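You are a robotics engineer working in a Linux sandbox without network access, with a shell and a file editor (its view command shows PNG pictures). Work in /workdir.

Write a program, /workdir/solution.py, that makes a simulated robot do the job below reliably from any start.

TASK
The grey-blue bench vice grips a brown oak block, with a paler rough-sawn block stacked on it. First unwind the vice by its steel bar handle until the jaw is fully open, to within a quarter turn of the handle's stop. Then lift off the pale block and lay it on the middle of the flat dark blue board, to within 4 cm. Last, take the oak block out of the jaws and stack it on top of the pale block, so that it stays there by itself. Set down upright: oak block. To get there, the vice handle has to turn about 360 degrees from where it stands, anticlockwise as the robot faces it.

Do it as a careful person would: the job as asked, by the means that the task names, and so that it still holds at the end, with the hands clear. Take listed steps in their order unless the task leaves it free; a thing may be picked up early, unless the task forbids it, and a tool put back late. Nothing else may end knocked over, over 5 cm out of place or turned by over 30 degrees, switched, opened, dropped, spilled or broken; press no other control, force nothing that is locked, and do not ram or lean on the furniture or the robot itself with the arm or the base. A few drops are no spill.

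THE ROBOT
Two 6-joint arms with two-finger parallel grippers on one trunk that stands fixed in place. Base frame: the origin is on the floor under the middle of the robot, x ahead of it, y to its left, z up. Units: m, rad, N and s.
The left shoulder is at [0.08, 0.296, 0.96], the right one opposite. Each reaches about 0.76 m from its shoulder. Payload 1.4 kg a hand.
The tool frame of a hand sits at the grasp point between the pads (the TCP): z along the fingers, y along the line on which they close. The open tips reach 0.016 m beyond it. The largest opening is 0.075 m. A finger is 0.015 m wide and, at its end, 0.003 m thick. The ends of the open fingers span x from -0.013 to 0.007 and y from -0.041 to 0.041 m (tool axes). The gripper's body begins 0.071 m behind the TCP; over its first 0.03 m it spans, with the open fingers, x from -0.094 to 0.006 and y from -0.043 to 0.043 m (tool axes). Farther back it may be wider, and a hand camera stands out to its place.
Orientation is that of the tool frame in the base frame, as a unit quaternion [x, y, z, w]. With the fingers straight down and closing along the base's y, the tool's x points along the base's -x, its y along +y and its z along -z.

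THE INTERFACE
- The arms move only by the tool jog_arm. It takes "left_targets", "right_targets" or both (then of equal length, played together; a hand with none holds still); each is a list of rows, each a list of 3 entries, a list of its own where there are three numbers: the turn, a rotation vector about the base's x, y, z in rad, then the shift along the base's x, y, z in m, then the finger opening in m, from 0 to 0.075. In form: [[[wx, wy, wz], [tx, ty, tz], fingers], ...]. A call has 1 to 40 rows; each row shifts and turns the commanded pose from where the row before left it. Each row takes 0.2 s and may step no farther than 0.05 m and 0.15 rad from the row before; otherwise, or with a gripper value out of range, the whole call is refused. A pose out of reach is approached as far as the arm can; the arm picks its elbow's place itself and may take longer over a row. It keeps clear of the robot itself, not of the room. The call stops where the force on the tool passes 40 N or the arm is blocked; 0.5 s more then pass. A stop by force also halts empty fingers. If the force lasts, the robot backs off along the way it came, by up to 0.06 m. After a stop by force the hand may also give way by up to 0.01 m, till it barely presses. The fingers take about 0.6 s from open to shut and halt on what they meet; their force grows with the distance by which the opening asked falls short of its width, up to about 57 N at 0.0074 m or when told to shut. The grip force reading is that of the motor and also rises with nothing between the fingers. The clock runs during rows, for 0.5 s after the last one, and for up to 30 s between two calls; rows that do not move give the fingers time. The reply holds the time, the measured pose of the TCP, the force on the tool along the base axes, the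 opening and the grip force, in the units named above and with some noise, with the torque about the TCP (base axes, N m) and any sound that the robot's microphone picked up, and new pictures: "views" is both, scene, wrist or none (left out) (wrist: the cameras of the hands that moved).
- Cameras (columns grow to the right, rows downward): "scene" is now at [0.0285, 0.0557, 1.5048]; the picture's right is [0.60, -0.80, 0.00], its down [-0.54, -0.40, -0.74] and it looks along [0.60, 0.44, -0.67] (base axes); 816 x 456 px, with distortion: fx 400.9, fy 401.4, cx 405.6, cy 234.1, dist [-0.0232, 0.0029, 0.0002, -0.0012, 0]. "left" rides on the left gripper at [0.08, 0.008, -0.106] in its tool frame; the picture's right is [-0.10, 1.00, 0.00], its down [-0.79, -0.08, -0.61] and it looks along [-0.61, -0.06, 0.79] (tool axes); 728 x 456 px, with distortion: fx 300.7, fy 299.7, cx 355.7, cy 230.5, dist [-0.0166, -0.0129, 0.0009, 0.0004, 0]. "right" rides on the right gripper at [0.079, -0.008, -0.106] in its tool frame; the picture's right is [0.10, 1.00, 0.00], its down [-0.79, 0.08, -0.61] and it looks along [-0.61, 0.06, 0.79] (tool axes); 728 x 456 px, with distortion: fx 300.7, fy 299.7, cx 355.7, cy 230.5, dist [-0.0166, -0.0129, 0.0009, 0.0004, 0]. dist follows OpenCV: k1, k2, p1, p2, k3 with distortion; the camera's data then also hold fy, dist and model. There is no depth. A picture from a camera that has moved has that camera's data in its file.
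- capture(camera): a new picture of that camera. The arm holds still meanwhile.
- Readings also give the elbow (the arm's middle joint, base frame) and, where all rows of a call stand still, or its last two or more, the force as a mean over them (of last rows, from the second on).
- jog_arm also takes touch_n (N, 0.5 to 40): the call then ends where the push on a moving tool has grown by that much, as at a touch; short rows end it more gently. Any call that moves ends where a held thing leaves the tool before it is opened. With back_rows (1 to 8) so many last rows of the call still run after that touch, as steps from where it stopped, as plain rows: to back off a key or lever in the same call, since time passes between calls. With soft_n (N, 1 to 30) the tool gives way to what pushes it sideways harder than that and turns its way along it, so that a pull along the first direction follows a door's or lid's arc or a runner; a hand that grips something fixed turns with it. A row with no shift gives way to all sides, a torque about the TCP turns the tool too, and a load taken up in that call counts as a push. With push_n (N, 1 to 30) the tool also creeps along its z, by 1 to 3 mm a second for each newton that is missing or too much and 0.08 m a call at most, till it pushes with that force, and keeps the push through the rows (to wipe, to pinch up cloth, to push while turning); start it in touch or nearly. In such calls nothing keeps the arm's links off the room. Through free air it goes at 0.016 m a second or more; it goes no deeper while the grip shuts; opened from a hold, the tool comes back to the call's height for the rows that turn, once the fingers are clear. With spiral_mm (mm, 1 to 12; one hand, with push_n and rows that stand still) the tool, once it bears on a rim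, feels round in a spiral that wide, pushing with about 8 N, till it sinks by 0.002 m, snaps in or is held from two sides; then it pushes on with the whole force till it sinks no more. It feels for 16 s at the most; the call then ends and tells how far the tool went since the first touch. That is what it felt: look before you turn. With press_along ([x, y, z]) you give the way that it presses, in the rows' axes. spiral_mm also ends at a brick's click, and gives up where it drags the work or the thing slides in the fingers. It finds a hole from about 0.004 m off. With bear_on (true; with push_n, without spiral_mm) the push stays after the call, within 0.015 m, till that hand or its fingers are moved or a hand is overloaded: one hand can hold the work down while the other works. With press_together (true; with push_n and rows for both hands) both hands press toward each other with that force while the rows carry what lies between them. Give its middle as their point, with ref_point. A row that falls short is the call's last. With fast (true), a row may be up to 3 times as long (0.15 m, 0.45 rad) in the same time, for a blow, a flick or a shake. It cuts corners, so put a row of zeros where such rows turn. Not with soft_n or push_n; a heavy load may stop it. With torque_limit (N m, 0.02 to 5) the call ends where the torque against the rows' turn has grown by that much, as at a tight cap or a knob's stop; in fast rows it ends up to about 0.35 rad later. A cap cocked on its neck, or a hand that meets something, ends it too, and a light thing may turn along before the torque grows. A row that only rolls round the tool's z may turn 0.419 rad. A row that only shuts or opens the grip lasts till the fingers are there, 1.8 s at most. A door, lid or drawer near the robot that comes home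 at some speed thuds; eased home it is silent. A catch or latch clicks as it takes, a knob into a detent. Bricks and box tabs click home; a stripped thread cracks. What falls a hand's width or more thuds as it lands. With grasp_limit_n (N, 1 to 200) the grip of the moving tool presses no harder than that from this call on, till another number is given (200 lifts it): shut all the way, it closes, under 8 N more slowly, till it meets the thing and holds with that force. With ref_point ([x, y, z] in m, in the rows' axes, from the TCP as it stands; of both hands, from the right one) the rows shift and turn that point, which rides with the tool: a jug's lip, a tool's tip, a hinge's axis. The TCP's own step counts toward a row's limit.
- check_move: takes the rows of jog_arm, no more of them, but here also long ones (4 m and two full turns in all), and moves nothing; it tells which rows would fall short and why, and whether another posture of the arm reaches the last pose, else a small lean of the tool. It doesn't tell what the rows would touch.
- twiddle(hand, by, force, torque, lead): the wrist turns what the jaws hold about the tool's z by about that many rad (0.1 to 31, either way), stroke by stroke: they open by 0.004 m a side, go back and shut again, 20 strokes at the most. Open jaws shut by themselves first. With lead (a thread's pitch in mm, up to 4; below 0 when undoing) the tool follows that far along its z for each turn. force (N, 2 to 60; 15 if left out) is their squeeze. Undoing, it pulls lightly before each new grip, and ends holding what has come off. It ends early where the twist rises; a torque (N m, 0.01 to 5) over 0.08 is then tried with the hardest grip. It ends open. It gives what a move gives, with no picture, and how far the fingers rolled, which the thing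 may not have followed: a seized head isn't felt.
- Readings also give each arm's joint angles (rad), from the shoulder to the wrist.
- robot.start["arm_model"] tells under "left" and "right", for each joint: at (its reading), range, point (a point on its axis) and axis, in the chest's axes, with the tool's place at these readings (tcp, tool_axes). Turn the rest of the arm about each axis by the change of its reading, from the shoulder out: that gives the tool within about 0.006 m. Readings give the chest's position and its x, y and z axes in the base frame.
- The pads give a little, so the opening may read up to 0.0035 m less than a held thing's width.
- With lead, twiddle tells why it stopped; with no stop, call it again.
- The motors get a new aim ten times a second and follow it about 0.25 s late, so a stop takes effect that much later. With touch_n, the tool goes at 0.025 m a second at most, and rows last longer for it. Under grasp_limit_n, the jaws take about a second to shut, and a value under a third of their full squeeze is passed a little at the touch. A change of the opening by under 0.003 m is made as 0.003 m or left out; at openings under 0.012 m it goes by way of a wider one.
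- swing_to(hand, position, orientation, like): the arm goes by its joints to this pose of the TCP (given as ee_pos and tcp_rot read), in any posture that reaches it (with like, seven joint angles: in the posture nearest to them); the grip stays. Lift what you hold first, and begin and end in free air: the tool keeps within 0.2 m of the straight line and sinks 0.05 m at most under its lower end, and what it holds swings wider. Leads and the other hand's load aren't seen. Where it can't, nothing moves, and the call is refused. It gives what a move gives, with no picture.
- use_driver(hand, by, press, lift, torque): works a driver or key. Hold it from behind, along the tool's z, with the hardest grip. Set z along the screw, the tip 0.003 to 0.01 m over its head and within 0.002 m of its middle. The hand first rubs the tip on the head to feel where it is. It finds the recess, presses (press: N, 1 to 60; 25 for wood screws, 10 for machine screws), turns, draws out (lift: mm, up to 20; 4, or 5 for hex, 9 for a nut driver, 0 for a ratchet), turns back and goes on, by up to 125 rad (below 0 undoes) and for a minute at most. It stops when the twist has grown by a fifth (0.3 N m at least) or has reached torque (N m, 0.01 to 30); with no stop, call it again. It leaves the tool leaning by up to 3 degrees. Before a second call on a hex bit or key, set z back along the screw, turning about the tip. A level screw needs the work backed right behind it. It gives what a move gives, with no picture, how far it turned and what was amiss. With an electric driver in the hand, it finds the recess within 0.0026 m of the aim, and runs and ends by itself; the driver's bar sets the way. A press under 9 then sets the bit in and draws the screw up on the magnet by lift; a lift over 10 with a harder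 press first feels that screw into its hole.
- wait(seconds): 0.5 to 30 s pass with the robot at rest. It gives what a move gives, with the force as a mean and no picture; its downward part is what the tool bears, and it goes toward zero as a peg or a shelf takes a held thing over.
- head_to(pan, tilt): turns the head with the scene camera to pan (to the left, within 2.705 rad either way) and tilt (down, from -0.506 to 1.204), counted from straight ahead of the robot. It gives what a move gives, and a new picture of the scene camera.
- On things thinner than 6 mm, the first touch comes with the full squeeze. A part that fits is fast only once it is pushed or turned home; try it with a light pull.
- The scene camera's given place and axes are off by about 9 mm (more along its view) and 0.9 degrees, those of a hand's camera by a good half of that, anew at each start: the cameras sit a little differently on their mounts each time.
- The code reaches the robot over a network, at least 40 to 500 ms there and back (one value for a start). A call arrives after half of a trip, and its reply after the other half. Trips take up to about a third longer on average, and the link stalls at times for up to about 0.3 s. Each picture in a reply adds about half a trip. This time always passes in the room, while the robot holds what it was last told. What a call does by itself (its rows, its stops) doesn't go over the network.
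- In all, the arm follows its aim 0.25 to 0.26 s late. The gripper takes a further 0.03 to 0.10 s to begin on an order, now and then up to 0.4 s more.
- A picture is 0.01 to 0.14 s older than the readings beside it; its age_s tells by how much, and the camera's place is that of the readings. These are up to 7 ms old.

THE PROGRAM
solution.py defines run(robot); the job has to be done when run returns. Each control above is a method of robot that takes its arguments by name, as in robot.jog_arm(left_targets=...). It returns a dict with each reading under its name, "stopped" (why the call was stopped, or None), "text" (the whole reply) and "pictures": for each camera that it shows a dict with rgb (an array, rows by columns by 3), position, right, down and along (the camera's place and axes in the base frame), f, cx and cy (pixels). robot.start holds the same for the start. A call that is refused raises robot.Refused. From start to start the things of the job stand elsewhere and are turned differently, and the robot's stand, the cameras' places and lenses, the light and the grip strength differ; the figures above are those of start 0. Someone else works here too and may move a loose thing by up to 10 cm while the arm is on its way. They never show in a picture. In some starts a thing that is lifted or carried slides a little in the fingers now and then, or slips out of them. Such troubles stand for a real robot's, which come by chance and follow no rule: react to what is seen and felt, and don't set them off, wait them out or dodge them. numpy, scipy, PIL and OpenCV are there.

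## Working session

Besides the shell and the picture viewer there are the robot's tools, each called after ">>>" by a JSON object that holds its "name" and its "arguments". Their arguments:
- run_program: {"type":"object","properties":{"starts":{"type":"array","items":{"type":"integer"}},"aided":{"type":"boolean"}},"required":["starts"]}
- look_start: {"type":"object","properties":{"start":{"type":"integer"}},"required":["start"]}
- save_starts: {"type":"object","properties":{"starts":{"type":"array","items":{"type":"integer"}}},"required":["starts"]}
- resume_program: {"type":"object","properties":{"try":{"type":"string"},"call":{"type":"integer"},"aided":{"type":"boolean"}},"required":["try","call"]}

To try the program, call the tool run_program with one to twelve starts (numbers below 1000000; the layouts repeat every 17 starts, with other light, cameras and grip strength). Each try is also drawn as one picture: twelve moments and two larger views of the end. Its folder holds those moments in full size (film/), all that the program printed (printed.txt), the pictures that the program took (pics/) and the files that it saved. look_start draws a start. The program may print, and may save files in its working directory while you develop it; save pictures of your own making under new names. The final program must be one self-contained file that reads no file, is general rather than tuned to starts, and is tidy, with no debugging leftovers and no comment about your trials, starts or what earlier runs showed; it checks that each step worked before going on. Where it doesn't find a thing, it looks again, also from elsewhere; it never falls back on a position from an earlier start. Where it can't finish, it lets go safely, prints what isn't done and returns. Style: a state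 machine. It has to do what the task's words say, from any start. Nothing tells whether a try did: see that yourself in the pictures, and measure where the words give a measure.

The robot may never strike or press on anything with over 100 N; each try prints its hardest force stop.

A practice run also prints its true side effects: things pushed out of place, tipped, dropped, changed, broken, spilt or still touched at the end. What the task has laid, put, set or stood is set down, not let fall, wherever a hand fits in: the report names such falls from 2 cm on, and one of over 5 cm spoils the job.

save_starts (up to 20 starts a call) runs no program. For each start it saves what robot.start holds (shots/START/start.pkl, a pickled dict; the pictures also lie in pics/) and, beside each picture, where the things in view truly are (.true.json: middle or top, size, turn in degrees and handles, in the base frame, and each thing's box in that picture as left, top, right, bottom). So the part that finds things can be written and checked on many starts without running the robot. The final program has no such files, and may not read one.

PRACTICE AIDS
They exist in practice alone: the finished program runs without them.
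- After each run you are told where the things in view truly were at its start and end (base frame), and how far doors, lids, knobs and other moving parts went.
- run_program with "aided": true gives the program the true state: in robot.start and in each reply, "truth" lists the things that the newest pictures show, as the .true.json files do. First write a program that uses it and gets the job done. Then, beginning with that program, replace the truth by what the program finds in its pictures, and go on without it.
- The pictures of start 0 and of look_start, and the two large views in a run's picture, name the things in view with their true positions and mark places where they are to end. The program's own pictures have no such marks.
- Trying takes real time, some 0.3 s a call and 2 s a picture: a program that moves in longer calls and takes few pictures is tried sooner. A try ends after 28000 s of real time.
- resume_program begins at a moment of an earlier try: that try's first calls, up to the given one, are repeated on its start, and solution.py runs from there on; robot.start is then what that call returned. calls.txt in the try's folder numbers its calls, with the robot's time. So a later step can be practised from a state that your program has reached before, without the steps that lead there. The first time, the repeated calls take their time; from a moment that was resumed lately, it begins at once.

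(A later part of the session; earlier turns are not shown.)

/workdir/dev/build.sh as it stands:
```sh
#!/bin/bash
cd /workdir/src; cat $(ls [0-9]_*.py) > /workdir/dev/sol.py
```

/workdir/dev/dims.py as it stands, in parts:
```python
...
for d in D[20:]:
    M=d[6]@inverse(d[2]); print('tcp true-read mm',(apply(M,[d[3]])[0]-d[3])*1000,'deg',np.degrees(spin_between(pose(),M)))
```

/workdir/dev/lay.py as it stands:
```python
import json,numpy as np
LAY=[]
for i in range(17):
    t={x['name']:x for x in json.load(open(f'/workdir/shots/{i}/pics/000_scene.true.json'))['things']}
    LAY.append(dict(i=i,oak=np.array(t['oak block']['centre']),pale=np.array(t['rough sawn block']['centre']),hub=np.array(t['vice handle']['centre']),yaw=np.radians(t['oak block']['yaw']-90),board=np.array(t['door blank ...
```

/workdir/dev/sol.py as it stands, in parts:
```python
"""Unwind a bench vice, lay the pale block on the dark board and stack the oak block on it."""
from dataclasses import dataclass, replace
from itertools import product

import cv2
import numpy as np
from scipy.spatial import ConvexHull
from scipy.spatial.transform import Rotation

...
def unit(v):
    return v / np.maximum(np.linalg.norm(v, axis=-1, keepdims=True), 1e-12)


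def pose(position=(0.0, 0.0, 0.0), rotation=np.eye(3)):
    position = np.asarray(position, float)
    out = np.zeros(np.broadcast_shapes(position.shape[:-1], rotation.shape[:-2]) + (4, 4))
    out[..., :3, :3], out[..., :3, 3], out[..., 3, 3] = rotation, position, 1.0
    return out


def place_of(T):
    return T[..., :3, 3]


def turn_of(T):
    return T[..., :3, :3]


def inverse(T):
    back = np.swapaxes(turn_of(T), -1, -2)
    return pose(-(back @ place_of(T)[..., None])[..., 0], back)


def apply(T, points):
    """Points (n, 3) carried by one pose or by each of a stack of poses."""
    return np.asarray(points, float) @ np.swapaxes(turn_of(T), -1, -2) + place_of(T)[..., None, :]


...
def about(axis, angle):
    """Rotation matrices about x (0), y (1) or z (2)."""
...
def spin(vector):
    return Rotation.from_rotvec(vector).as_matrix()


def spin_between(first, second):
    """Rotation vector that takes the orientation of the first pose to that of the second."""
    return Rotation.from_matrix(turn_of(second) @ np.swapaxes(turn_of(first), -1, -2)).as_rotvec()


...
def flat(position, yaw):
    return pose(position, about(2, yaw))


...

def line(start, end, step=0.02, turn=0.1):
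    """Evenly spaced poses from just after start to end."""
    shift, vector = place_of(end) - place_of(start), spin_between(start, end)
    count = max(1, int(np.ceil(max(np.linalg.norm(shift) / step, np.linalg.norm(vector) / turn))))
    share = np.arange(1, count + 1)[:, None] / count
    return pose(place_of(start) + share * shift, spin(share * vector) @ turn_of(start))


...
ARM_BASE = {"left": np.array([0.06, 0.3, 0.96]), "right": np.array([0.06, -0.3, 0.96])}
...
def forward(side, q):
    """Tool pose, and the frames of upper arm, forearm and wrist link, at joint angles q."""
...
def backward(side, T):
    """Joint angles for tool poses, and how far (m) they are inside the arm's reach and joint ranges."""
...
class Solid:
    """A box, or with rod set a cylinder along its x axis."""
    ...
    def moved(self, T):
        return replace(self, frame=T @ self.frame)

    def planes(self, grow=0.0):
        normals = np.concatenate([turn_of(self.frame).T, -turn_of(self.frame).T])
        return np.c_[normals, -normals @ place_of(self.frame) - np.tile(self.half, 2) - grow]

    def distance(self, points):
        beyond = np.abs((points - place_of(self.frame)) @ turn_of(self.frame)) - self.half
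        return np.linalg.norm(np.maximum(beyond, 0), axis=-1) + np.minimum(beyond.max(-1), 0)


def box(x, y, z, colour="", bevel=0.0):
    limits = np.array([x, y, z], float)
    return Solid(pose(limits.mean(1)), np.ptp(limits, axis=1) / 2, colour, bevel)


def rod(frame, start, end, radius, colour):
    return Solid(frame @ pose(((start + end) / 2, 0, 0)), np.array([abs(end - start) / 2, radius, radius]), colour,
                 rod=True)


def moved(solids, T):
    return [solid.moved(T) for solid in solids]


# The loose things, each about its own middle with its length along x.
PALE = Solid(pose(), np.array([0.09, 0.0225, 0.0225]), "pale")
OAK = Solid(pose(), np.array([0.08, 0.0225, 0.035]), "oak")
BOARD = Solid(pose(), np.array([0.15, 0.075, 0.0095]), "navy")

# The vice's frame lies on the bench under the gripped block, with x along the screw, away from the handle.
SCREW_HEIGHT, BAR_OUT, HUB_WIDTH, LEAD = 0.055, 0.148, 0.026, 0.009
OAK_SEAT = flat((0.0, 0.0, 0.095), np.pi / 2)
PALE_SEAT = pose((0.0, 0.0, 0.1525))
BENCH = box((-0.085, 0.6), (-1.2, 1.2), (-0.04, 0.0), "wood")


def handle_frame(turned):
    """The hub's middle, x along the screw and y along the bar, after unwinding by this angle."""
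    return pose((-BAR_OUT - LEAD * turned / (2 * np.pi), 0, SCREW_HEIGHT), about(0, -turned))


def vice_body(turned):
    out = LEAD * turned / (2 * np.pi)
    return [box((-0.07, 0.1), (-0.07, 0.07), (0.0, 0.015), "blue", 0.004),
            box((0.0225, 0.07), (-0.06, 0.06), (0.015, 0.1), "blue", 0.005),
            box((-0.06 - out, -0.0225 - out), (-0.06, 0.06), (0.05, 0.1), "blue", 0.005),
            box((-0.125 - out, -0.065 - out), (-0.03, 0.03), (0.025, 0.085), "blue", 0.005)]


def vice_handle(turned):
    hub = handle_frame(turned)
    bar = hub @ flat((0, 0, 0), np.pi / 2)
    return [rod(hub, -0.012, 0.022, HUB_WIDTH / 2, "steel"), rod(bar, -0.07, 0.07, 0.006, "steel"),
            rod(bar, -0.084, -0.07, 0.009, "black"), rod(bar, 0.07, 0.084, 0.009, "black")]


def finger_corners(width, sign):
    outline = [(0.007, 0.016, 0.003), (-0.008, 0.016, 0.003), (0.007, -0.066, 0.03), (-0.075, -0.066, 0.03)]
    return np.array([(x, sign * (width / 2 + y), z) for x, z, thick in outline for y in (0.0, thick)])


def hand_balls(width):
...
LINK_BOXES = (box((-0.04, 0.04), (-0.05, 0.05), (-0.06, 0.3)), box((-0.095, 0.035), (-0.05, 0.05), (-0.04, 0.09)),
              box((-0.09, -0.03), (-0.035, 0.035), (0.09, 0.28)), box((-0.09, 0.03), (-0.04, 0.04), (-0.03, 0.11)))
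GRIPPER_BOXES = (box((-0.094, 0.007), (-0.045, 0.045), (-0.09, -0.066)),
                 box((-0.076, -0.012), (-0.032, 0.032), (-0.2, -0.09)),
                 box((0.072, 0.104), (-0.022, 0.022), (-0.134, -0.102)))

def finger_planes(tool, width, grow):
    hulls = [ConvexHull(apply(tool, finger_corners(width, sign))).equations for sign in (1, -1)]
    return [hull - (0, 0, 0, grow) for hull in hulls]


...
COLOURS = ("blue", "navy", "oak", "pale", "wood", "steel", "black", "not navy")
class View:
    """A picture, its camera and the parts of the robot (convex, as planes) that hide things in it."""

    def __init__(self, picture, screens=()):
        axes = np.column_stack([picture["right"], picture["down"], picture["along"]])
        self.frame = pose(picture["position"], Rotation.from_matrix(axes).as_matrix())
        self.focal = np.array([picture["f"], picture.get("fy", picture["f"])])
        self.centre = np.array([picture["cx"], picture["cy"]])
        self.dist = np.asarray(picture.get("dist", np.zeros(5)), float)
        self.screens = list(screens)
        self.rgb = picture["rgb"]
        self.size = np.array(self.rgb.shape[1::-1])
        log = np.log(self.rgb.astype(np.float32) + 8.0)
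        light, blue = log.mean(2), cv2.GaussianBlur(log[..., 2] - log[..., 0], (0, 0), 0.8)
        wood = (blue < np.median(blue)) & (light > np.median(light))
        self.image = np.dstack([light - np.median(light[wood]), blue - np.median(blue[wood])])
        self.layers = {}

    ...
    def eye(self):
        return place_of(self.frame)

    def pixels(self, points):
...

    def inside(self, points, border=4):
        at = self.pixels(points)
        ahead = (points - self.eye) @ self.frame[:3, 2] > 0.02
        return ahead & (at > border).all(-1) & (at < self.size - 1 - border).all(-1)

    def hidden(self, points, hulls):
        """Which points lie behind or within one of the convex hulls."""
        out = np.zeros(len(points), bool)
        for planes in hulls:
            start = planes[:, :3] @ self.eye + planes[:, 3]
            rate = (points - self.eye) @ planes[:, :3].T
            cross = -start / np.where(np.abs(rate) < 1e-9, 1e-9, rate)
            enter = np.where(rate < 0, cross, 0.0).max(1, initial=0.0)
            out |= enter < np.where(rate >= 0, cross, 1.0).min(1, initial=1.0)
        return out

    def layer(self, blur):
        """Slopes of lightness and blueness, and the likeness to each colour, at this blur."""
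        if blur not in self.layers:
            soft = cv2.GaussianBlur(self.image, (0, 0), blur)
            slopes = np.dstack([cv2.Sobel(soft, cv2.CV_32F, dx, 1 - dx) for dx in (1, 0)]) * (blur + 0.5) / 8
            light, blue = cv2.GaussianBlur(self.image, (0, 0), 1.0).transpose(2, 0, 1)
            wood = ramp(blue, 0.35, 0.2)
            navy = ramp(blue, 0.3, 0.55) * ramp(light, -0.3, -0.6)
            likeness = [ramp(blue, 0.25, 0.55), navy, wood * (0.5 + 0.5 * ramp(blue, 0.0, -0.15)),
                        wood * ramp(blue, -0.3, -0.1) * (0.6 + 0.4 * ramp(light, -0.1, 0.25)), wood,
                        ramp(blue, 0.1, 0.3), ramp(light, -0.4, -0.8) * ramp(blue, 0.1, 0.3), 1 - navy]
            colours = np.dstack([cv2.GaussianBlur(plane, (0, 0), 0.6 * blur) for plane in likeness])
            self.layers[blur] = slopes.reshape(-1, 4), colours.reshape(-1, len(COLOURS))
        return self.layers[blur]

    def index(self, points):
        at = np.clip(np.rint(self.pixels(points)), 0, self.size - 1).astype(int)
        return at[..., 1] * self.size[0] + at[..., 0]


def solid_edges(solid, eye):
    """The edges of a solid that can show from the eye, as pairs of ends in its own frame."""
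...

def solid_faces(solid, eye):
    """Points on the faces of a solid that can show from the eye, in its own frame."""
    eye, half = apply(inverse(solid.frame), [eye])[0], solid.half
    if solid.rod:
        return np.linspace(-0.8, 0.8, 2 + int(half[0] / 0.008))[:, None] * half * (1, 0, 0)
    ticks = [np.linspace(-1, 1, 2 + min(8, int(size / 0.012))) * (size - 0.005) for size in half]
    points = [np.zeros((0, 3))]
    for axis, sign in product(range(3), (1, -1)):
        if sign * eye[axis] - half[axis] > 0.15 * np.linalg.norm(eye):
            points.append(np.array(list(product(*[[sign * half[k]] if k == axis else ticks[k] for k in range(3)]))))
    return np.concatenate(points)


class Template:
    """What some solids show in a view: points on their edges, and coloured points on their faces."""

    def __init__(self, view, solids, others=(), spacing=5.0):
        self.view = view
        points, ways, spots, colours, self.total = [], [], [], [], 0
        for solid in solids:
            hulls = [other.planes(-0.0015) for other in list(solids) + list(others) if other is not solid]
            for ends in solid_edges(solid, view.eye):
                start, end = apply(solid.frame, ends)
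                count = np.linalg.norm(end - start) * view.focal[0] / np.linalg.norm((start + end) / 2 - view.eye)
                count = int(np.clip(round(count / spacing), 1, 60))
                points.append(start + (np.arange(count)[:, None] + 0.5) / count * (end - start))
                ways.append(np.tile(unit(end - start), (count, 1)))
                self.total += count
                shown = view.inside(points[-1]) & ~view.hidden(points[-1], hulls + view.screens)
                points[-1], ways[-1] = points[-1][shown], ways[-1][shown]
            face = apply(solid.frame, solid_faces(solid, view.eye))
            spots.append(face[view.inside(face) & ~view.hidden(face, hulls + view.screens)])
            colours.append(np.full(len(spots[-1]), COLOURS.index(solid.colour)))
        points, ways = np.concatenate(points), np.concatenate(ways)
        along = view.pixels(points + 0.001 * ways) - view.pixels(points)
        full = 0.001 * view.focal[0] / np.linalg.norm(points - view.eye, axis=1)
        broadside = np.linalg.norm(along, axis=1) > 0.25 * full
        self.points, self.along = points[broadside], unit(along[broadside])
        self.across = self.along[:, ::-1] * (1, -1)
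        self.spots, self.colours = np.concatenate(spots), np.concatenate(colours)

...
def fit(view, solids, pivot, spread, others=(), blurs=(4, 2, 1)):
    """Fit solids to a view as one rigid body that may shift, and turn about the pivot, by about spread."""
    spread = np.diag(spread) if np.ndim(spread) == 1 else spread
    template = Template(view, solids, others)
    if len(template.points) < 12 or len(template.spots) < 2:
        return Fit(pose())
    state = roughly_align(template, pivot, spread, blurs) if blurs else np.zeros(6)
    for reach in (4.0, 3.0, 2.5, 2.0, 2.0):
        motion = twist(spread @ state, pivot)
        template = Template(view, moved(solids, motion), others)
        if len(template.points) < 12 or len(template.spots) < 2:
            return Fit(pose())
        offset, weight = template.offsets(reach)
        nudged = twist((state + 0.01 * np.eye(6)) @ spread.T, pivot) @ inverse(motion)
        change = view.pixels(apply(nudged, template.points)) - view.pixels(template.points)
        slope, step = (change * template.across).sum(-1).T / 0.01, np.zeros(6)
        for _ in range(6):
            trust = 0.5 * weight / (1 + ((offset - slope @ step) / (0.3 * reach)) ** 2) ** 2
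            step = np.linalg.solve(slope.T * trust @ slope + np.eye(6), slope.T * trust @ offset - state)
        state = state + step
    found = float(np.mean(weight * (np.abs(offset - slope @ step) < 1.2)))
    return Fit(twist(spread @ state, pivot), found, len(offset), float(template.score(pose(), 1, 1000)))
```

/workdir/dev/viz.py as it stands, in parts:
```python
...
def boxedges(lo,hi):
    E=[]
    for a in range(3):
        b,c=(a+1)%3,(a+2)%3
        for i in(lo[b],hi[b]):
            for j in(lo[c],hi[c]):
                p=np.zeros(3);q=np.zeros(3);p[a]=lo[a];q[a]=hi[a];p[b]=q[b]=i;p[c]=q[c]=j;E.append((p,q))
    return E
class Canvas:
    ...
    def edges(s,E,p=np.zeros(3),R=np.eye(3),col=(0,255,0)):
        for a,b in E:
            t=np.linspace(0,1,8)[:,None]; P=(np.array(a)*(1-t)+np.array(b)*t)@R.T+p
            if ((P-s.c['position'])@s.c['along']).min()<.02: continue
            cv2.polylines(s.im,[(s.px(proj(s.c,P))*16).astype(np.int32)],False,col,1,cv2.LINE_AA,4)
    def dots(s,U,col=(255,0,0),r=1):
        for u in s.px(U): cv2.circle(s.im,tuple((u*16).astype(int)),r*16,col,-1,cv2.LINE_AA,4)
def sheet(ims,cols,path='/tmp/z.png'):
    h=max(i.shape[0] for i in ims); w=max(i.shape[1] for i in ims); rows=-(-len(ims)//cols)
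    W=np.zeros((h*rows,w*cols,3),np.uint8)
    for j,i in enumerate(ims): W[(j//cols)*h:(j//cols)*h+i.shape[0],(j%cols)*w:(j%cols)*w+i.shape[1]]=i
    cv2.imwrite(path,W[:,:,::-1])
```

```bash
cd /workdir; cat > /tmp/id2.py <<'E'
import pickle
log=pickle.load(open('/workdir/runs/004_start0/log.pkl','rb'))
for t,r in log:
    for x in r.get('truth',[]):
        if x['name']=='rough sawn block': print(t,r.get('time_s'),x['centre'],x['yaw'],x['tilt'],r.get('left_ee_pos'),r.get('right_ee_pos'))
print(log[1][1]['text']); print(log[1][1].keys()); c=[r for t,r in log if t=='cap'][0]; print(c.keys(),c['text'],c['pictures']['scene'].keys())
log=pickle.load(open('/workdir/runs/003_start0/log.pkl','rb'))
c=[r for t,r in log if t=='look'][0]; print(c.keys(),c['text'])
E
python3 /tmp/id2.py
```

```text
away 79.5 [0.559, 0.177, 1.052] 135.0 0 [0.2506, 0.4997, 1.1984] [0.4066, 0.027, 1.0067]
pre 82.9 [0.559, 0.177, 1.052] 135.0 0 [0.2505, 0.4997, 1.1985] [0.4665, 0.0824, 1.0847]
in 85.3 [0.559, 0.177, 1.052] 135.0 0 [0.2505, 0.4997, 1.1985] [0.5144, 0.1302, 1.0555]
settle 86.2 [0.559, 0.177, 1.052] 135.0 0 [0.2505, 0.4997, 1.1985] [0.5181, 0.1353, 1.0598]
settle 87.2 [0.559, 0.177, 1.052] 135.0 0 [0.2505, 0.4997, 1.1985] [0.5178, 0.1352, 1.0596]
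settle 88.2 [0.559, 0.177, 1.052] 135.0 0 [0.2505, 0.4997, 1.1985] [0.5166, 0.1338, 1.0529]
shut 89.9 [0.559, 0.177, 1.053] 134.0 1 [0.2505, 0.4997, 1.1985] [0.5167, 0.1339, 1.0531]
lift 91.8 [0.557, 0.176, 1.054] 134.0 3 [0.2505, 0.4997, 1.1985] [0.5162, 0.1315, 1.0593]
cap None [0.557, 0.176, 1.054] 134.0 3 None None
 101.1 [0.557, 0.176, 1.054] 134.0 4 [0.2504, 0.4997, 1.1986] [0.5159, 0.1315, 1.0597]
cap None [0.557, 0.176, 1.054] 134.0 4 None None
carry 103.5 [0.692, 0.07, 1.06] 133.0 4 [0.2504, 0.4997, 1.1986] [0.6494, 0.0267, 1.0647]
cap None [0.692, 0.07, 1.06] 133.0 4 None None
down 106.2 [0.689, 0.069, 0.93] 133.0 5 [0.2504, 0.4996, 1.1986] [0.6469, 0.0259, 0.9349]
cap None [0.689, 0.069, 0.93] 133.0 5 None None
down 108.7 [0.692, 0.07, 0.928] 134.0 3 [0.2504, 0.4996, 1.1987] [0.6496, 0.0265, 0.9312]
down 110.5 [0.692, 0.071, 0.927] 134.0 3 [0.2504, 0.4996, 1.1987] [0.65, 0.027, 0.9289]
down 112.3 [0.693, 0.071, 0.925] 134.0 2 [0.2504, 0.4996, 1.1987] [0.6513, 0.0275, 0.9269]
down 114.1 [0.694, 0.072, 0.924] 134.0 2 [0.2504, 0.4996, 1.1987] [0.6519, 0.0283, 0.9251]
down 115.8 [0.695, 0.072, 0.923] 134.0 1 [0.2504, 0.4996, 1.1987] [0.6528, 0.0284, 0.9229]
down 117.7 [0.696, 0.073, 0.923] 134.0 1 [0.2504, 0.4996, 1.1987] [0.6534, 0.0289, 0.9223]
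cap None [0.696, 0.073, 0.923] 134.0 1 None None
open 119.7 [0.695, 0.073, 0.922] 134.0 0 [0.2504, 0.4996, 1.1987] [0.6536, 0.0291, 0.9229]
cap None [0.695, 0.073, 0.922] 134.0 0 None None
out 121.8 [0.695, 0.073, 0.922] 134.0 0 [0.2505, 0.4996, 1.1987] [0.5833, -0.04, 0.9589]
pre0 125.5 [0.695, 0.073, 0.922] 134.0 0 [0.4593, 0.2795, 1.1059] [0.5833, -0.0401, 0.9587]
pre 127.1 [0.695, 0.073, 0.922] 134.0 0 [0.4673, 0.2714, 1.0168] [0.5832, -0.0402, 0.9587]
in 128.8 [0.695, 0.073, 0.922] 134.0 0 [0.4919, 0.2441, 1.0005] [0.5832, -0.0402, 0.9587]
settle 129.8 [0.695, 0.073, 0.922] 134.0 0 [0.4966, 0.2413, 0.9994] [0.5832, -0.0402, 0.9587]
touch 131.4 [0.695, 0.073, 0.922] 134.0 0 [0.4996, 0.2373, 0.9998] [0.5831, -0.0403, 0.9587]
touch 133.0 [0.695, 0.073, 0.922] 134.0 0 [0.5023, 0.2351, 0.9996] [0.5831, -0.0403, 0.9587]
touch 134.6 [0.695, 0.073, 0.922] 134.0 0 [0.5052, 0.2314, 0.999] [0.5831, -0.0404, 0.9587]
touch 136.2 [0.695, 0.073, 0.922] 134.0 0 [0.5066, 0.23, 0.9991] [0.5831, -0.0404, 0.9587]
touch 137.8 [0.695, 0.073, 0.922] 134.0 0 [0.5068, 0.2297, 0.9988] [0.583, -0.0405, 0.9587]
back 139.2 [0.695, 0.073, 0.922] 134.0 0 [0.5065, 0.2303, 0.9991] [0.5833, -0.0407, 0.9589]
shut 141.0 [0.695, 0.073, 0.922] 134.0 0 [0.506, 0.2295, 0.9996] [0.5832, -0.0408, 0.9589]
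cap None [0.695, 0.073, 0.922] 134.0 0 None None
lift 143.3 [0.695, 0.073, 0.922] 134.0 0 [0.5041, 0.2298, 1.0061] [0.5832, -0.0409, 0.9589]
cap None [0.695, 0.073, 0.922] 134.0 0 None None
 152.6 [0.695, 0.073, 0.922] 134.0 0 [0.5041, 0.2299, 1.0062] [0.5831, -0.0411, 0.959]
cap None [0.695, 0.073, 0.922] 134.0 0 None None
lift 154.5 [0.695, 0.073, 0.922] 134.0 0 [0.5047, 0.2319, 1.0461] [0.583, -0.0411, 0.9591]
cap None [0.695, 0.073, 0.922] 134.0 0 None None
shake 155.9 [0.695, 0.073, 0.922] 134.0 0 [0.4868, 0.2523, 1.056] [0.583, -0.0412, 0.9591]
shake 156.9 [0.695, 0.073, 0.922] 134.0 0 [0.5003, 0.2328, 1.0496] [0.583, -0.0412, 0.9591]
cap None [0.695, 0.073, 0.922] 134.0 0 None None
down 160.0 [0.695, 0.073, 0.922] 134.0 0 [0.5068, 0.2306, 1.0105] [0.5829, -0.0411, 0.959]
cap None [0.695, 0.073, 0.922] 134.0 0 None None
open 162.5 [0.695, 0.073, 0.922] 134.0 0 [0.5, 0.2265, 1.0119] [0.5828, -0.0411, 0.9591]
cap None [0.695, 0.073, 0.922] 134.0 0 None None
out 164.4 [0.695, 0.073, 0.922] 134.0 0 [0.4634, 0.2751, 1.0332] [0.5828, -0.0411, 0.9591]
pre0 165.8 [0.695, 0.073, 0.922] 134.0 0 [0.4604, 0.2773, 1.102] [0.5828, -0.0411, 0.9591]
pre 167.4 [0.695, 0.073, 0.922] 134.0 0 [0.4674, 0.2704, 1.0132] [0.5828, -0.0412, 0.9592]
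in 169.1 [0.695, 0.073, 0.922] 134.0 0 [0.492, 0.2418, 1.0001] [0.5828, -0.0412, 0.9592]
settle 170.1 [0.695, 0.073, 0.922] 134.0 0 [0.4965, 0.2417, 1.0002] [0.5828, -0.0412, 0.9592]
touch 171.7 [0.695, 0.073, 0.922] 134.0 0 [0.4989, 0.2393, 1.0006] [0.5827, -0.0413, 0.9592]
touch 173.3 [0.695, 0.073, 0.922] 134.0 0 [0.5023, 0.2369, 1.0016] [0.5827, -0.0413, 0.9593]
touch 174.9 [0.695, 0.073, 0.922] 134.0 0 [0.5045, 0.2338, 1.0004] [0.5827, -0.0413, 0.9593]
touch 176.5 [0.695, 0.073, 0.922] 134.0 0 [0.5074, 0.2311, 1.0015] [0.5827, -0.0413, 0.9593]
touch 178.1 [0.695, 0.073, 0.922] 134.0 0 [0.5075, 0.2307, 1.0011] [0.5827, -0.0413, 0.9594]
back 179.5 [0.695, 0.073, 0.922] 134.0 0 [0.5072, 0.2316, 1.0014] [0.5827, -0.0414, 0.9594]
shut 181.2 [0.695, 0.073, 0.922] 134.0 0 [0.5067, 0.2296, 1.0023] [0.5827, -0.0414, 0.9594]
cap None [0.695, 0.073, 0.922] 134.0 0 None None
lift 183.6 [0.695, 0.073, 0.922] 134.0 0 [0.498, 0.2337, 1.0109] [0.5827, -0.0414, 0.9595]
cap None [0.695, 0.073, 0.922] 134.0 0 None None
 192.8 [0.695, 0.073, 0.922] 134.0 0 [0.4984, 0.2346, 1.0113] [0.5823, -0.0415, 0.9594]
cap None [0.695, 0.073, 0.922] 134.0 0 None None
lift 194.7 [0.695, 0.073, 0.922] 134.0 0 [0.499, 0.2348, 1.0606] [0.5823, -0.0415, 0.9594]
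cap None [0.695, 0.073, 0.922] 134.0 0 None None
shake 196.2 [0.695, 0.073, 0.922] 134.0 0 [0.4824, 0.2556, 1.0575] [0.5823, -0.0415, 0.9595]
shake 197.2 [0.695, 0.073, 0.922] 134.0 0 [0.4963, 0.2353, 1.0588] [0.5823, -0.0416, 0.9595]
cap None [0.695, 0.073, 0.922] 134.0 0 None None
down 200.2 [0.695, 0.073, 0.922] 134.0 0 [0.5075, 0.2312, 1.0018] [0.5823, -0.0416, 0.9596]
cap None [0.695, 0.073, 0.922] 134.0 0 None None
open 201.8 [0.685, 0.15, 0.922] 133.0 0 [0.513, 0.2366, 1.0027] [0.5823, -0.0416, 0.9596]
cap None [0.684, 0.155, 0.922] 133.0 0 None None
out 203.6 [0.684, 0.155, 0.922] 133.0 0 [0.4636, 0.2763, 1.0315] [0.5822, -0.0415, 0.9596]
time_s: 82.9
left_ee_pos: [0.2505, 0.4997, 1.1985]
left_tcp_rot: [-0.384, 0.824, 0.176, 0.379]
left_ft_force: [0.8, 0.7, 1.1]
left_moment: [-0.06, 0.02, -0.01]
left_width: 0.075
left_grasp_force: 0.1
left_joint angles: [-0.775, -0.298, 0.0, 1.337, 1.244, 1.644, 0.063]
left_elbow: [0.019, 0.2589, 1.2119]
right_ee_pos: [0.4665, 0.0824, 1.0847]
right_tcp_rot: [-0.291, 0.707, 0.254, 0.592]
right_ft_force: [0.3, -0.3, -1.1]
right_moment: [0.13, -0.01, 0.04]
right_width: 0.075
right_grasp_force: 0.1
right_joint angles: [0.737, 0.234, 0.0, 1.768, -0.26, 1.515, 0.005]
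right_elbow: [0.1201, -0.2451, 1.2169]
right joints allow a turn about the tool's z of: [1.92, -1.92]
chest position: [0.0, -0.0001, 0.9602]
chest axes: [[1.0, 0.0, 0.0], [0.0, 1.0, 0.0], [0.0, 0.0, 1.0]]
head pan, tilt: [0.171, 0.901]
dict_keys(['stopped', 'text', 'time_s', 'left_ee_pos', 'left_tcp_rot', 'left_ft_force', 'left_moment', 'left_width', 'left_grasp_force', 'left_joint angles', 'left_elbow', 'right_ee_pos', 'right_tcp_rot', 'right_ft_force', 'right_moment', 'right_width', 'right_grasp_force', 'right_joint angles', 'right_elbow', "right joints allow a turn about the tool's z of", 'chest position', 'chest axes', 'head pan, tilt', 'truth', 'pictures'])
dict_keys(['stopped', 'text', 'taken', 'truth', 'pictures']) taken dict_keys(['position', 'right', 'down', 'along', 'f', 'cx', 'cy', 'fy', 'dist', 'model', 'age_s', 'rgb'])
dict_keys(['stopped', 'text', 'time_s', 'left_ee_pos', 'left_tcp_rot', 'left_ft_force', 'left_moment', 'left_width', 'left_grasp_force', 'left_joint angles', 'left_elbow', 'right_ee_pos', 'right_tcp_rot', 'right_ft_force', 'right_moment', 'right_width', 'right_grasp_force', 'right_joint angles', 'right_elbow', 'chest position', 'chest axes', 'head pan, tilt', 'truth', 'pictures']) time_s: 6.1
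left_ee_pos: [0.2506, 0.4995, 1.1955]
left_tcp_rot: [-0.384, 0.826, 0.174, 0.374]
left_ft_force: [-0.4, -0.4, -3.0]
left_moment: [-0.06, 0.02, 0.01]
left_width: 0.075
left_grasp_force: 0.0
left_joint angles: [-0.775, -0.297, 0.0, 1.34, 1.248, 1.644, 0.065]
left_elbow: [0.0191, 0.26, 1.213]
right_ee_pos: [0.3968, -0.2998, 0.8844]
right_tcp_rot: [-0.004, 1.0, -0.003, 0.001]
right_ft_force: [0.4, 0.0, -0.5]
right_moment: [0.0, -0.02, 0.02]
right_width: 0.075
right_grasp_force: 0.0
right_joint angles: [0.005, 0.466, 0.0, 1.63, 1.044, 1.578, -0.003]
right_elbow: [0.1991, -0.2991, 1.1959]
chest position: [0.0, -0.0001, 0.9602]
chest axes: [[1.0, 0.0, 0.0], [0.0, 1.0, 0.0], [0.0, 0.0, 1.0]]
head pan, tilt: [0.171, 0.901]
```

```bash
cd /workdir; python3 - <<'E'
import re
g=open('src/1_geom.py').read()
g=g.replace('''from dataclasses import dataclass, replace
from itertools import product
''','''from dataclasses import dataclass, replace
from enum import Enum, auto
from itertools import product
''').replace('from scipy.spatial import ConvexHull\n','')
g=g.replace('''def line(start, end''','''def nudged(T, step):
    """Poses shifted by step[:3] and turned about their own origins by step[3:]."""
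    return pose(place_of(T) + step[:3], spin(step[3:]) @ turn_of(T))


def step_between(first, second):
    return np.r_[place_of(second) - place_of(first), spin_between(first, second)]


def line(start, end''')
open('src/1_geom.py','w').write(g)

s=open('src/2_shapes.py').read()
s=s[:s.index('# The loose things')].replace('''    def distance(self''','''    def corners(self, grow=0.0):
        return apply(self.frame, np.array(list(product((1, -1), repeat=3))) * (self.half + grow))

    def distance(self''')+'''# The loose things, each about its own middle with its length along x.
SHAPES = {"pale": Solid(pose(), np.array([0.09, 0.0225, 0.0225]), "pale"),
          "oak": Solid(pose(), np.array([0.08, 0.0225, 0.035]), "oak"),
          "board": Solid(pose(), np.array([0.15, 0.075, 0.0095]), "navy")}
WEIGHTS = {"pale": 2.0, "oak": 3.3}
BLOCK_WIDTH = 0.045

# The vice's frame lies on the bench under the gripped block, with x along the screw, away from the handle.
SCREW_HEIGHT, BAR_OUT, HUB_WIDTH, LEAD = 0.055, 0.1485, 0.026, 0.009
SEATS = {"oak": flat((0.0, 0.0, 0.095), np.pi / 2), "pale": pose((0.0, 0.0, 0.1525))}
BENCH_EDGE = -0.085
BENCH = box((BENCH_EDGE, 0.6), (-1.2, 1.2), (-0.04, 0.0), "wood")


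def jaw_travel(turned):
    return LEAD * turned / (2 * np.pi)


def vice_body(turned):
    """Foot, bed, fixed jaw, sliding jaw and nut after unwinding by this angle."""
    out = jaw_travel(turned)
    return [box((-0.061, 0.1255), (-0.071, 0.071), (0.0, 0.015), "blue", 0.004),
            box((-0.06, 0.1), (-0.045, 0.045), (0.015, 0.06), "blue", 0.005),
            box((0.0265, 0.08), (-0.06, 0.06), (0.06, 0.113), "blue", 0.005),
            box((-0.062 - out, -0.0265 - out), (-0.06, 0.06), (0.06, 0.113), "blue", 0.005),
            box((-0.1285 - out, -0.0615 - out), (-0.03, 0.03), (0.031, 0.089), "blue", 0.005)]


def vice_handle(turned, slant):
    """Hub, bar and end caps; slant is the bar's angle from level, anticlockwise as seen from the front."""
    hub = pose((-BAR_OUT - jaw_travel(turned), 0, SCREW_HEIGHT), about(0, -slant))
    bar = hub @ flat((0, 0, 0), np.pi / 2)
    return [rod(hub, -0.0138, 0.022, 0.0133, "steel"), rod(bar, -0.07, 0.07, 0.0057, "steel"),
            rod(bar, -0.081, -0.069, 0.0096, "black"), rod(bar, 0.069, 0.081, 0.0096, "black")]


'''+s[s.index('def finger_corners'):s.index('def finger_planes')]+'''def hand_outlines(tool, width, grow):
    """Corners of convex pieces that cover the fingers and the front of the gripper."""
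    around = grow * np.concatenate([np.eye(3), -np.eye(3)])
    fingers = [(finger_corners(width, sign)[:, None] + around).reshape(-1, 3) for sign in (1, -1)]
    return [apply(tool, corners) for corners in fingers + [GRIPPER_BOXES[0].corners(grow)]]


def arm_solids(side, tool):
    upper, fore, link = forward(side, backward(side, tool)[0])[1]
    links = [solid.moved(frame) for solid, frame in zip(LINK_BOXES, (upper, fore, fore, link))]
    return links + moved(GRIPPER_BOXES, tool)

'''
open('src/2_shapes.py','w').write(s)

v=open('src/3_vision.py').read()
v=v.replace('''"""A picture, its camera and the parts of the robot (convex, as planes) that hide things in it."""''','''"""A picture, its camera and the parts of the robot (convex, by their corners) that hide things in it."""''')
v=v.replace('''        self.screens = list(screens)
        self.rgb = picture["rgb"]
        self.size = np.array(self.rgb.shape[1::-1])
        log = np.log(self.rgb.astype(np.float32) + 8.0)
''','''        self.size = np.array(picture["rgb"].shape[1::-1])
        self.clear = np.pad(np.ones(self.size[::-1] - 8, np.uint8), 4)
        for corners in screens:
            corners = corners[self.ahead(corners)]
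            if len(corners) > 2:
                cv2.fillConvexPoly(self.clear, cv2.convexHull(np.rint(self.pixels(corners)).astype(np.int32)), 0)
        log = np.log(picture["rgb"].astype(np.float32) + 8.0)
''')
v=v.replace(v[v.index('    def inside(self'):v.index('    def hidden(self')],'''    def ahead(self, points):
        return (points - self.eye) @ self.frame[:3, 2] > 0.01

    def shows(self, points):
        return self.ahead(points) & (self.clear.ravel()[self.index(points)] > 0)

''')
v=v.replace('''            self.layers[blur] = slopes.reshape(-1, 4), colours.reshape(-1, len(COLOURS))''','''            slopes[self.clear == 0], colours[self.clear == 0] = 0.0, 0.3
            self.layers[blur] = slopes.reshape(-1, 4), colours.reshape(-1, len(COLOURS))''')
v=v.replace(v[v.index('    def __init__(self, view, solids, others=(), spacing'):v.index('        along = view.pixels(points + 0.001')],'''    def __init__(self, view, solids, others=(), anywhere=False):
        self.view = view
        points, ways, spots, colours = [], [], [], []
        for solid in solids:
            hulls = [other.planes(-0.0015) for other in [*solids, *others] if other is not solid]
            shown = lambda at: (anywhere | view.shows(at)) & ~view.hidden(at, hulls)
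            edge, way = edge_points(solid, view)
            face = apply(solid.frame, solid_faces(solid, view.eye))
            keep = shown(edge)
            points.append(edge[keep])
            ways.append(way[keep])
            spots.append(face[shown(face)])
            colours.append(np.full(len(spots[-1]), COLOURS.index(solid.colour)))
        points, ways = np.concatenate(points), np.concatenate(ways)
''')
v=v.replace('''def solid_faces(solid, eye):''','''def edge_points(solid, view, spacing=4.0):
    """Points along those edges, a few pixels apart, and the edges' directions there."""
    points, ways = [np.zeros((0, 3))], [np.zeros((0, 3))]
    for ends in solid_edges(solid, view.eye):
        start, end = apply(solid.frame, ends)
        length = np.linalg.norm(end - start) * view.focal[0] / np.linalg.norm((start + end) / 2 - view.eye)
        count = int(np.clip(round(length / spacing), 1, 60))
        points.append(start + (np.arange(count)[:, None] + 0.5) / count * (end - start))
        ways.append(np.tile(unit(end - start), (count, 1)))
    return np.concatenate(points), np.concatenate(ways)


def solid_faces(solid, eye):''')
v=v.replace('nudged = twist','varied = twist').replace('apply(nudged, template','apply(varied, template')
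open('src/3_vision.py','w').write(v)
E
bash dev/build.sh; cat > dev/common.py <<'E'
import sys,time,json,pickle,os; sys.path.insert(0,'/workdir/dev')
from viz import Canvas,sheet
from lay import LAY
from sol import *
np.set_printoptions(precision=3,suppress=True,linewidth=200)
def tool_of(r,h): return pose(r[h+'_ee_pos'],Rotation.from_quat(r[h+'_tcp_rot']).as_matrix())
def screens(r,cam):
    if cam!='scene': return hand_outlines(tool_of(r,cam),r[cam+'_width'],.003)
    return [c for h in ARM_BASE for c in hand_outlines(tool_of(r,h),r[h+'_width'],.008)+[s.corners(.01) for s in arm_solids(h,tool_of(r,h))]]
def start(i): return pickle.load(open(f'/workdir/shots/{i}/start.pkl','rb'))
def true_vice(i): L=LAY[i%17]; return flat(np.r_[L['oak'][:2],.9],L['yaw'])
E
cat > /tmp/bed.py <<'E'
import sys; sys.path.insert(0,'/workdir/dev')
from common import *
log=pickle.load(open('/workdir/runs/004_start0/log.pkl','rb'))
D=[]
for t,r in log:
    if t in('pre','shut') and 'left' in r['pictures']: D.append([r['pictures']['left'],View(r['pictures']['left'],screens(r,'left')),true_vice(0),np.array(r['left_ee_pos']),2*np.pi])
P=dict(b0=-.06,b1=.1,bw=.045,bh=.06,f0=.0265,f1=.08,fl=.06,fh=.113,j0=-.062,j1=-.0265,jl=.06,jh=.113,p0=-.061,p1=.1255,n0=-.1285,n1=-.0615)
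def model(P,tu):
    o=jaw_travel(tu); B=vice_body(tu)
    return [box((P['p0'],P['p1']),(-.071,.071),(0,.015),'blue',.004),box((P['b0'],P['b1']),(-P['bw'],P['bw']),(.015,P['bh']),'blue',.005),box((P['f0'],P['f1']),(-.06,.06),(P['fl'],P['fh']),'blue',.005),
     box((P['j0']-o,P['j1']-o),(-.06,.06),(P['jl'],P['jh']),'blue',.005),box((P['n0']-o,P['n1']-o),(-.03,.03),(.031,.089),'blue',.005)]+vice_handle(tu,0)
oak=SHAPES['oak'].moved(SEATS['oak'])
def refit(first):
    for k,d in enumerate(D):
        S=moved(model(P,d[4]),d[2]); O=[oak.moved(d[2])]
        f=fit(d[1],S+(O if k==0 else []),d[3],[.008]*3+[.06]*3,others=[] if k==0 else O,blurs=(8,4,2) if first else ()); d[2]=f.motion@d[2]; print(k,round(f.found,2),f.edges,round(f.score,2),end=' | ')
    print()
def sc(P,i):
    tot=0
    for c,v,V,_,tu in D:
        S=moved(model(P,tu)+[oak],V); T=Template(v,[S[i]],[s for j,s in enumerate(S) if j!=i])
        if not len(T.points): continue
        sl=v.layer(1)[0].reshape(v.size[1],v.size[0],4); u=v.pixels(T.points).astype(np.float32)
        g=cv2.remap(sl,u[None],None,cv2.INTER_LINEAR)[0]; e=np.linalg.norm(g[:,:2]*T.across[:,:1]+g[:,2:]*T.across[:,1:],axis=1)
        tot+=(e/(e+.1)-.2).sum()
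    return tot
refit(True)
for steps in (np.arange(-.016,.0161,.001),np.arange(-.003,.0031,.0005),np.arange(-.002,.0021,.0005)):
    for k in P:
        i='pbfjn'.index(k[0]); st=steps if k[0]=='b' else steps[np.abs(steps)<.0045]
        P[k]+=st[np.argmax([sc({**P,k:P[k]+s},i) for s in st])]
    refit(False); print({k:round(float(v),4) for k,v in P.items()})
ims=[]
for c,v,V,_,tu in D:
    T=Template(v,moved(model(P,tu)+[oak],V)); C=Canvas(c,(0,0,728,400),1); C.dots(v.pixels(T.points),(0,255,0),1); C.im[v.clear[:400]==0]//=2; ims.append(C.im)
    M=true_vice(0)@inverse(V); print('tcp true-read mm',(apply(M,[_])[0]-_)*1000,'deg',np.degrees(spin_between(pose(),M)))
sheet(ims,2)
E
python3 /tmp/bed.py
```

```text
0 0.48 500 0.49 | 1 0.53 465 0.45 | 2 0.55 528 0.5 | 3 0.33 507 0.4 | 
0 0.59 548 0.55 | 1 0.56 491 0.48 | 2 0.62 506 0.53 | 3 0.51 529 0.48 | 
{'b0': -0.068, 'b1': 0.11, 'bw': 0.045, 'bh': 0.058, 'f0': 0.0265, 'f1': 0.08, 'fl': 0.057, 'fh': 0.115, 'j0': -0.065, 'j1': -0.0265, 'jl': 0.059, 'jh': 0.114, 'p0': -0.061, 'p1': 0.1245, 'n0': -0.1285, 'n1': -0.0645}
0 0.58 650 0.54 | 1 0.64 549 0.51 | 2 0.58 544 0.51 | 3 0.49 538 0.45 | 
{'b0': -0.068, 'b1': 0.1105, 'bw': 0.045, 'bh': 0.0555, 'f0': 0.0265, 'f1': 0.08, 'fl': 0.0595, 'fh': 0.115, 'j0': -0.0645, 'j1': -0.027, 'jl': 0.059, 'jh': 0.114, 'p0': -0.0605, 'p1': 0.1245, 'n0': -0.129, 'n1': -0.065}
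0 0.58 649 0.56 | 1 0.62 532 0.48 | 2 0.59 533 0.52 | 3 0.45 526 0.46 | 
{'b0': -0.068, 'b1': 0.111, 'bw': 0.045, 'bh': 0.0575, 'f0': 0.0265, 'f1': 0.08, 'fl': 0.06, 'fh': 0.115, 'j0': -0.064, 'j1': -0.027, 'jl': 0.0605, 'jh': 0.114, 'p0': -0.06, 'p1': 0.1255, 'n0': -0.129, 'n1': -0.064}
tcp true-read mm [1.889 6.139 0.299] deg [-3.764  0.968  1.164]
tcp true-read mm [ 5.469  4.798 -0.038] deg [-1.768  1.727  0.765]
tcp true-read mm [-2.104  2.25  -4.413] deg [-4.243 -2.456  3.264]
tcp true-read mm [ 6.697  4.324 -0.41 ] deg [-0.436  2.534 -0.305]
```

View /tmp/z.png

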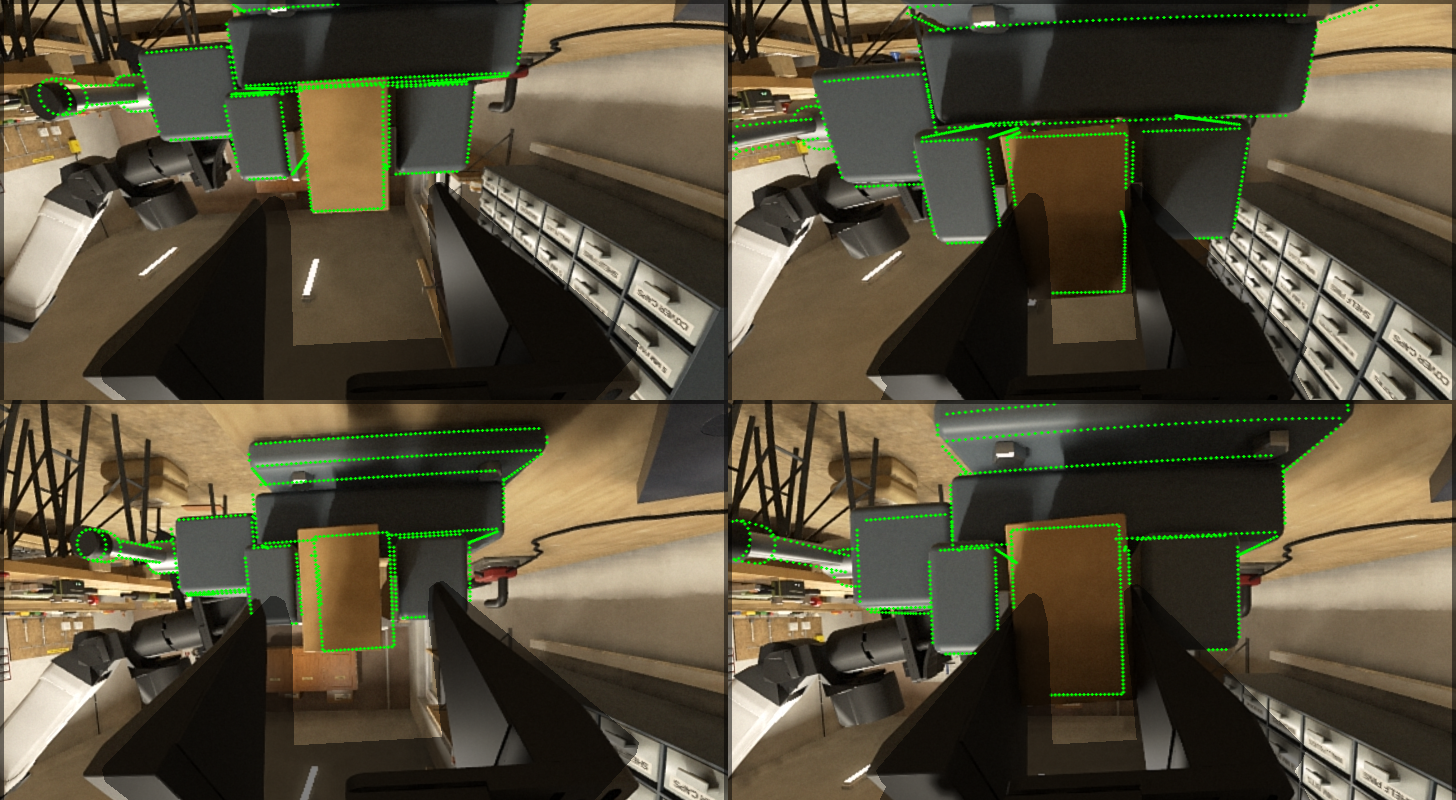

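```bash
cd /workdir; python3 - <<'E'
s=open('src/2_shapes.py').read()
a=s.index('    return [box((-0.061, 0.1255)'); b=s.index('def vice_handle')
s=s[:a]+'''    return [box((-0.06, 0.125), (-0.071, 0.071), (0.0, 0.015), "blue", 0.004),
            box((-0.068, 0.111), (-0.045, 0.045), (0.015, 0.059), "blue", 0.005),
            box((0.0265, 0.08), (-0.06, 0.06), (0.06, 0.114), "blue", 0.005),
            box((-0.064 - out, -0.0265 - out), (-0.06, 0.06), (0.06, 0.114), "blue", 0.005),
            box((-0.129 - out, -0.064 - out), (-0.03, 0.03), (0.031, 0.089), "blue", 0.005)]


'''+s[b:]
open('src/2_shapes.py','w').write(s)
E
bash dev/build.sh; cat > /tmp/k.py <<'E'
import sys; sys.path.insert(0,'/workdir/dev')
from common import *
from viz import boxedges
ims=[]
for i in (12,7,13,3,6,4):
    s=start(i); c=s['pictures']['scene']; V=true_vice(i); C=Canvas(c,None,1)
    C.edges(boxedges((0.02,.42,0),(.4,.9,.14)),place_of(V),turn_of(V),(0,255,0))
    C.edges(boxedges((0.2,.42,0),(.4,.9,.4)),place_of(V),turn_of(V),(255,255,0))
    C.edges(boxedges((0.0,-.7,0),(.2,-.3,.15)),place_of(V),turn_of(V),(0,255,255))
    C.edges(boxedges((-.085,-.3,0),(.6,.42,0)),place_of(V),turn_of(V),(255,0,255))
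    ims.append(C.im)
sheet(ims,2)
E
python3 /tmp/k.py; grep -h -i "reach" runs/00[23]_start0/printed.txt | cut -c1-600 | head
```

```text
right hand out of reach, approached as far as the arm can: row 5 (row 5: joint 4 at its end (1 is at the shoulder); short by 0.019 m and 0.0 rad)
```

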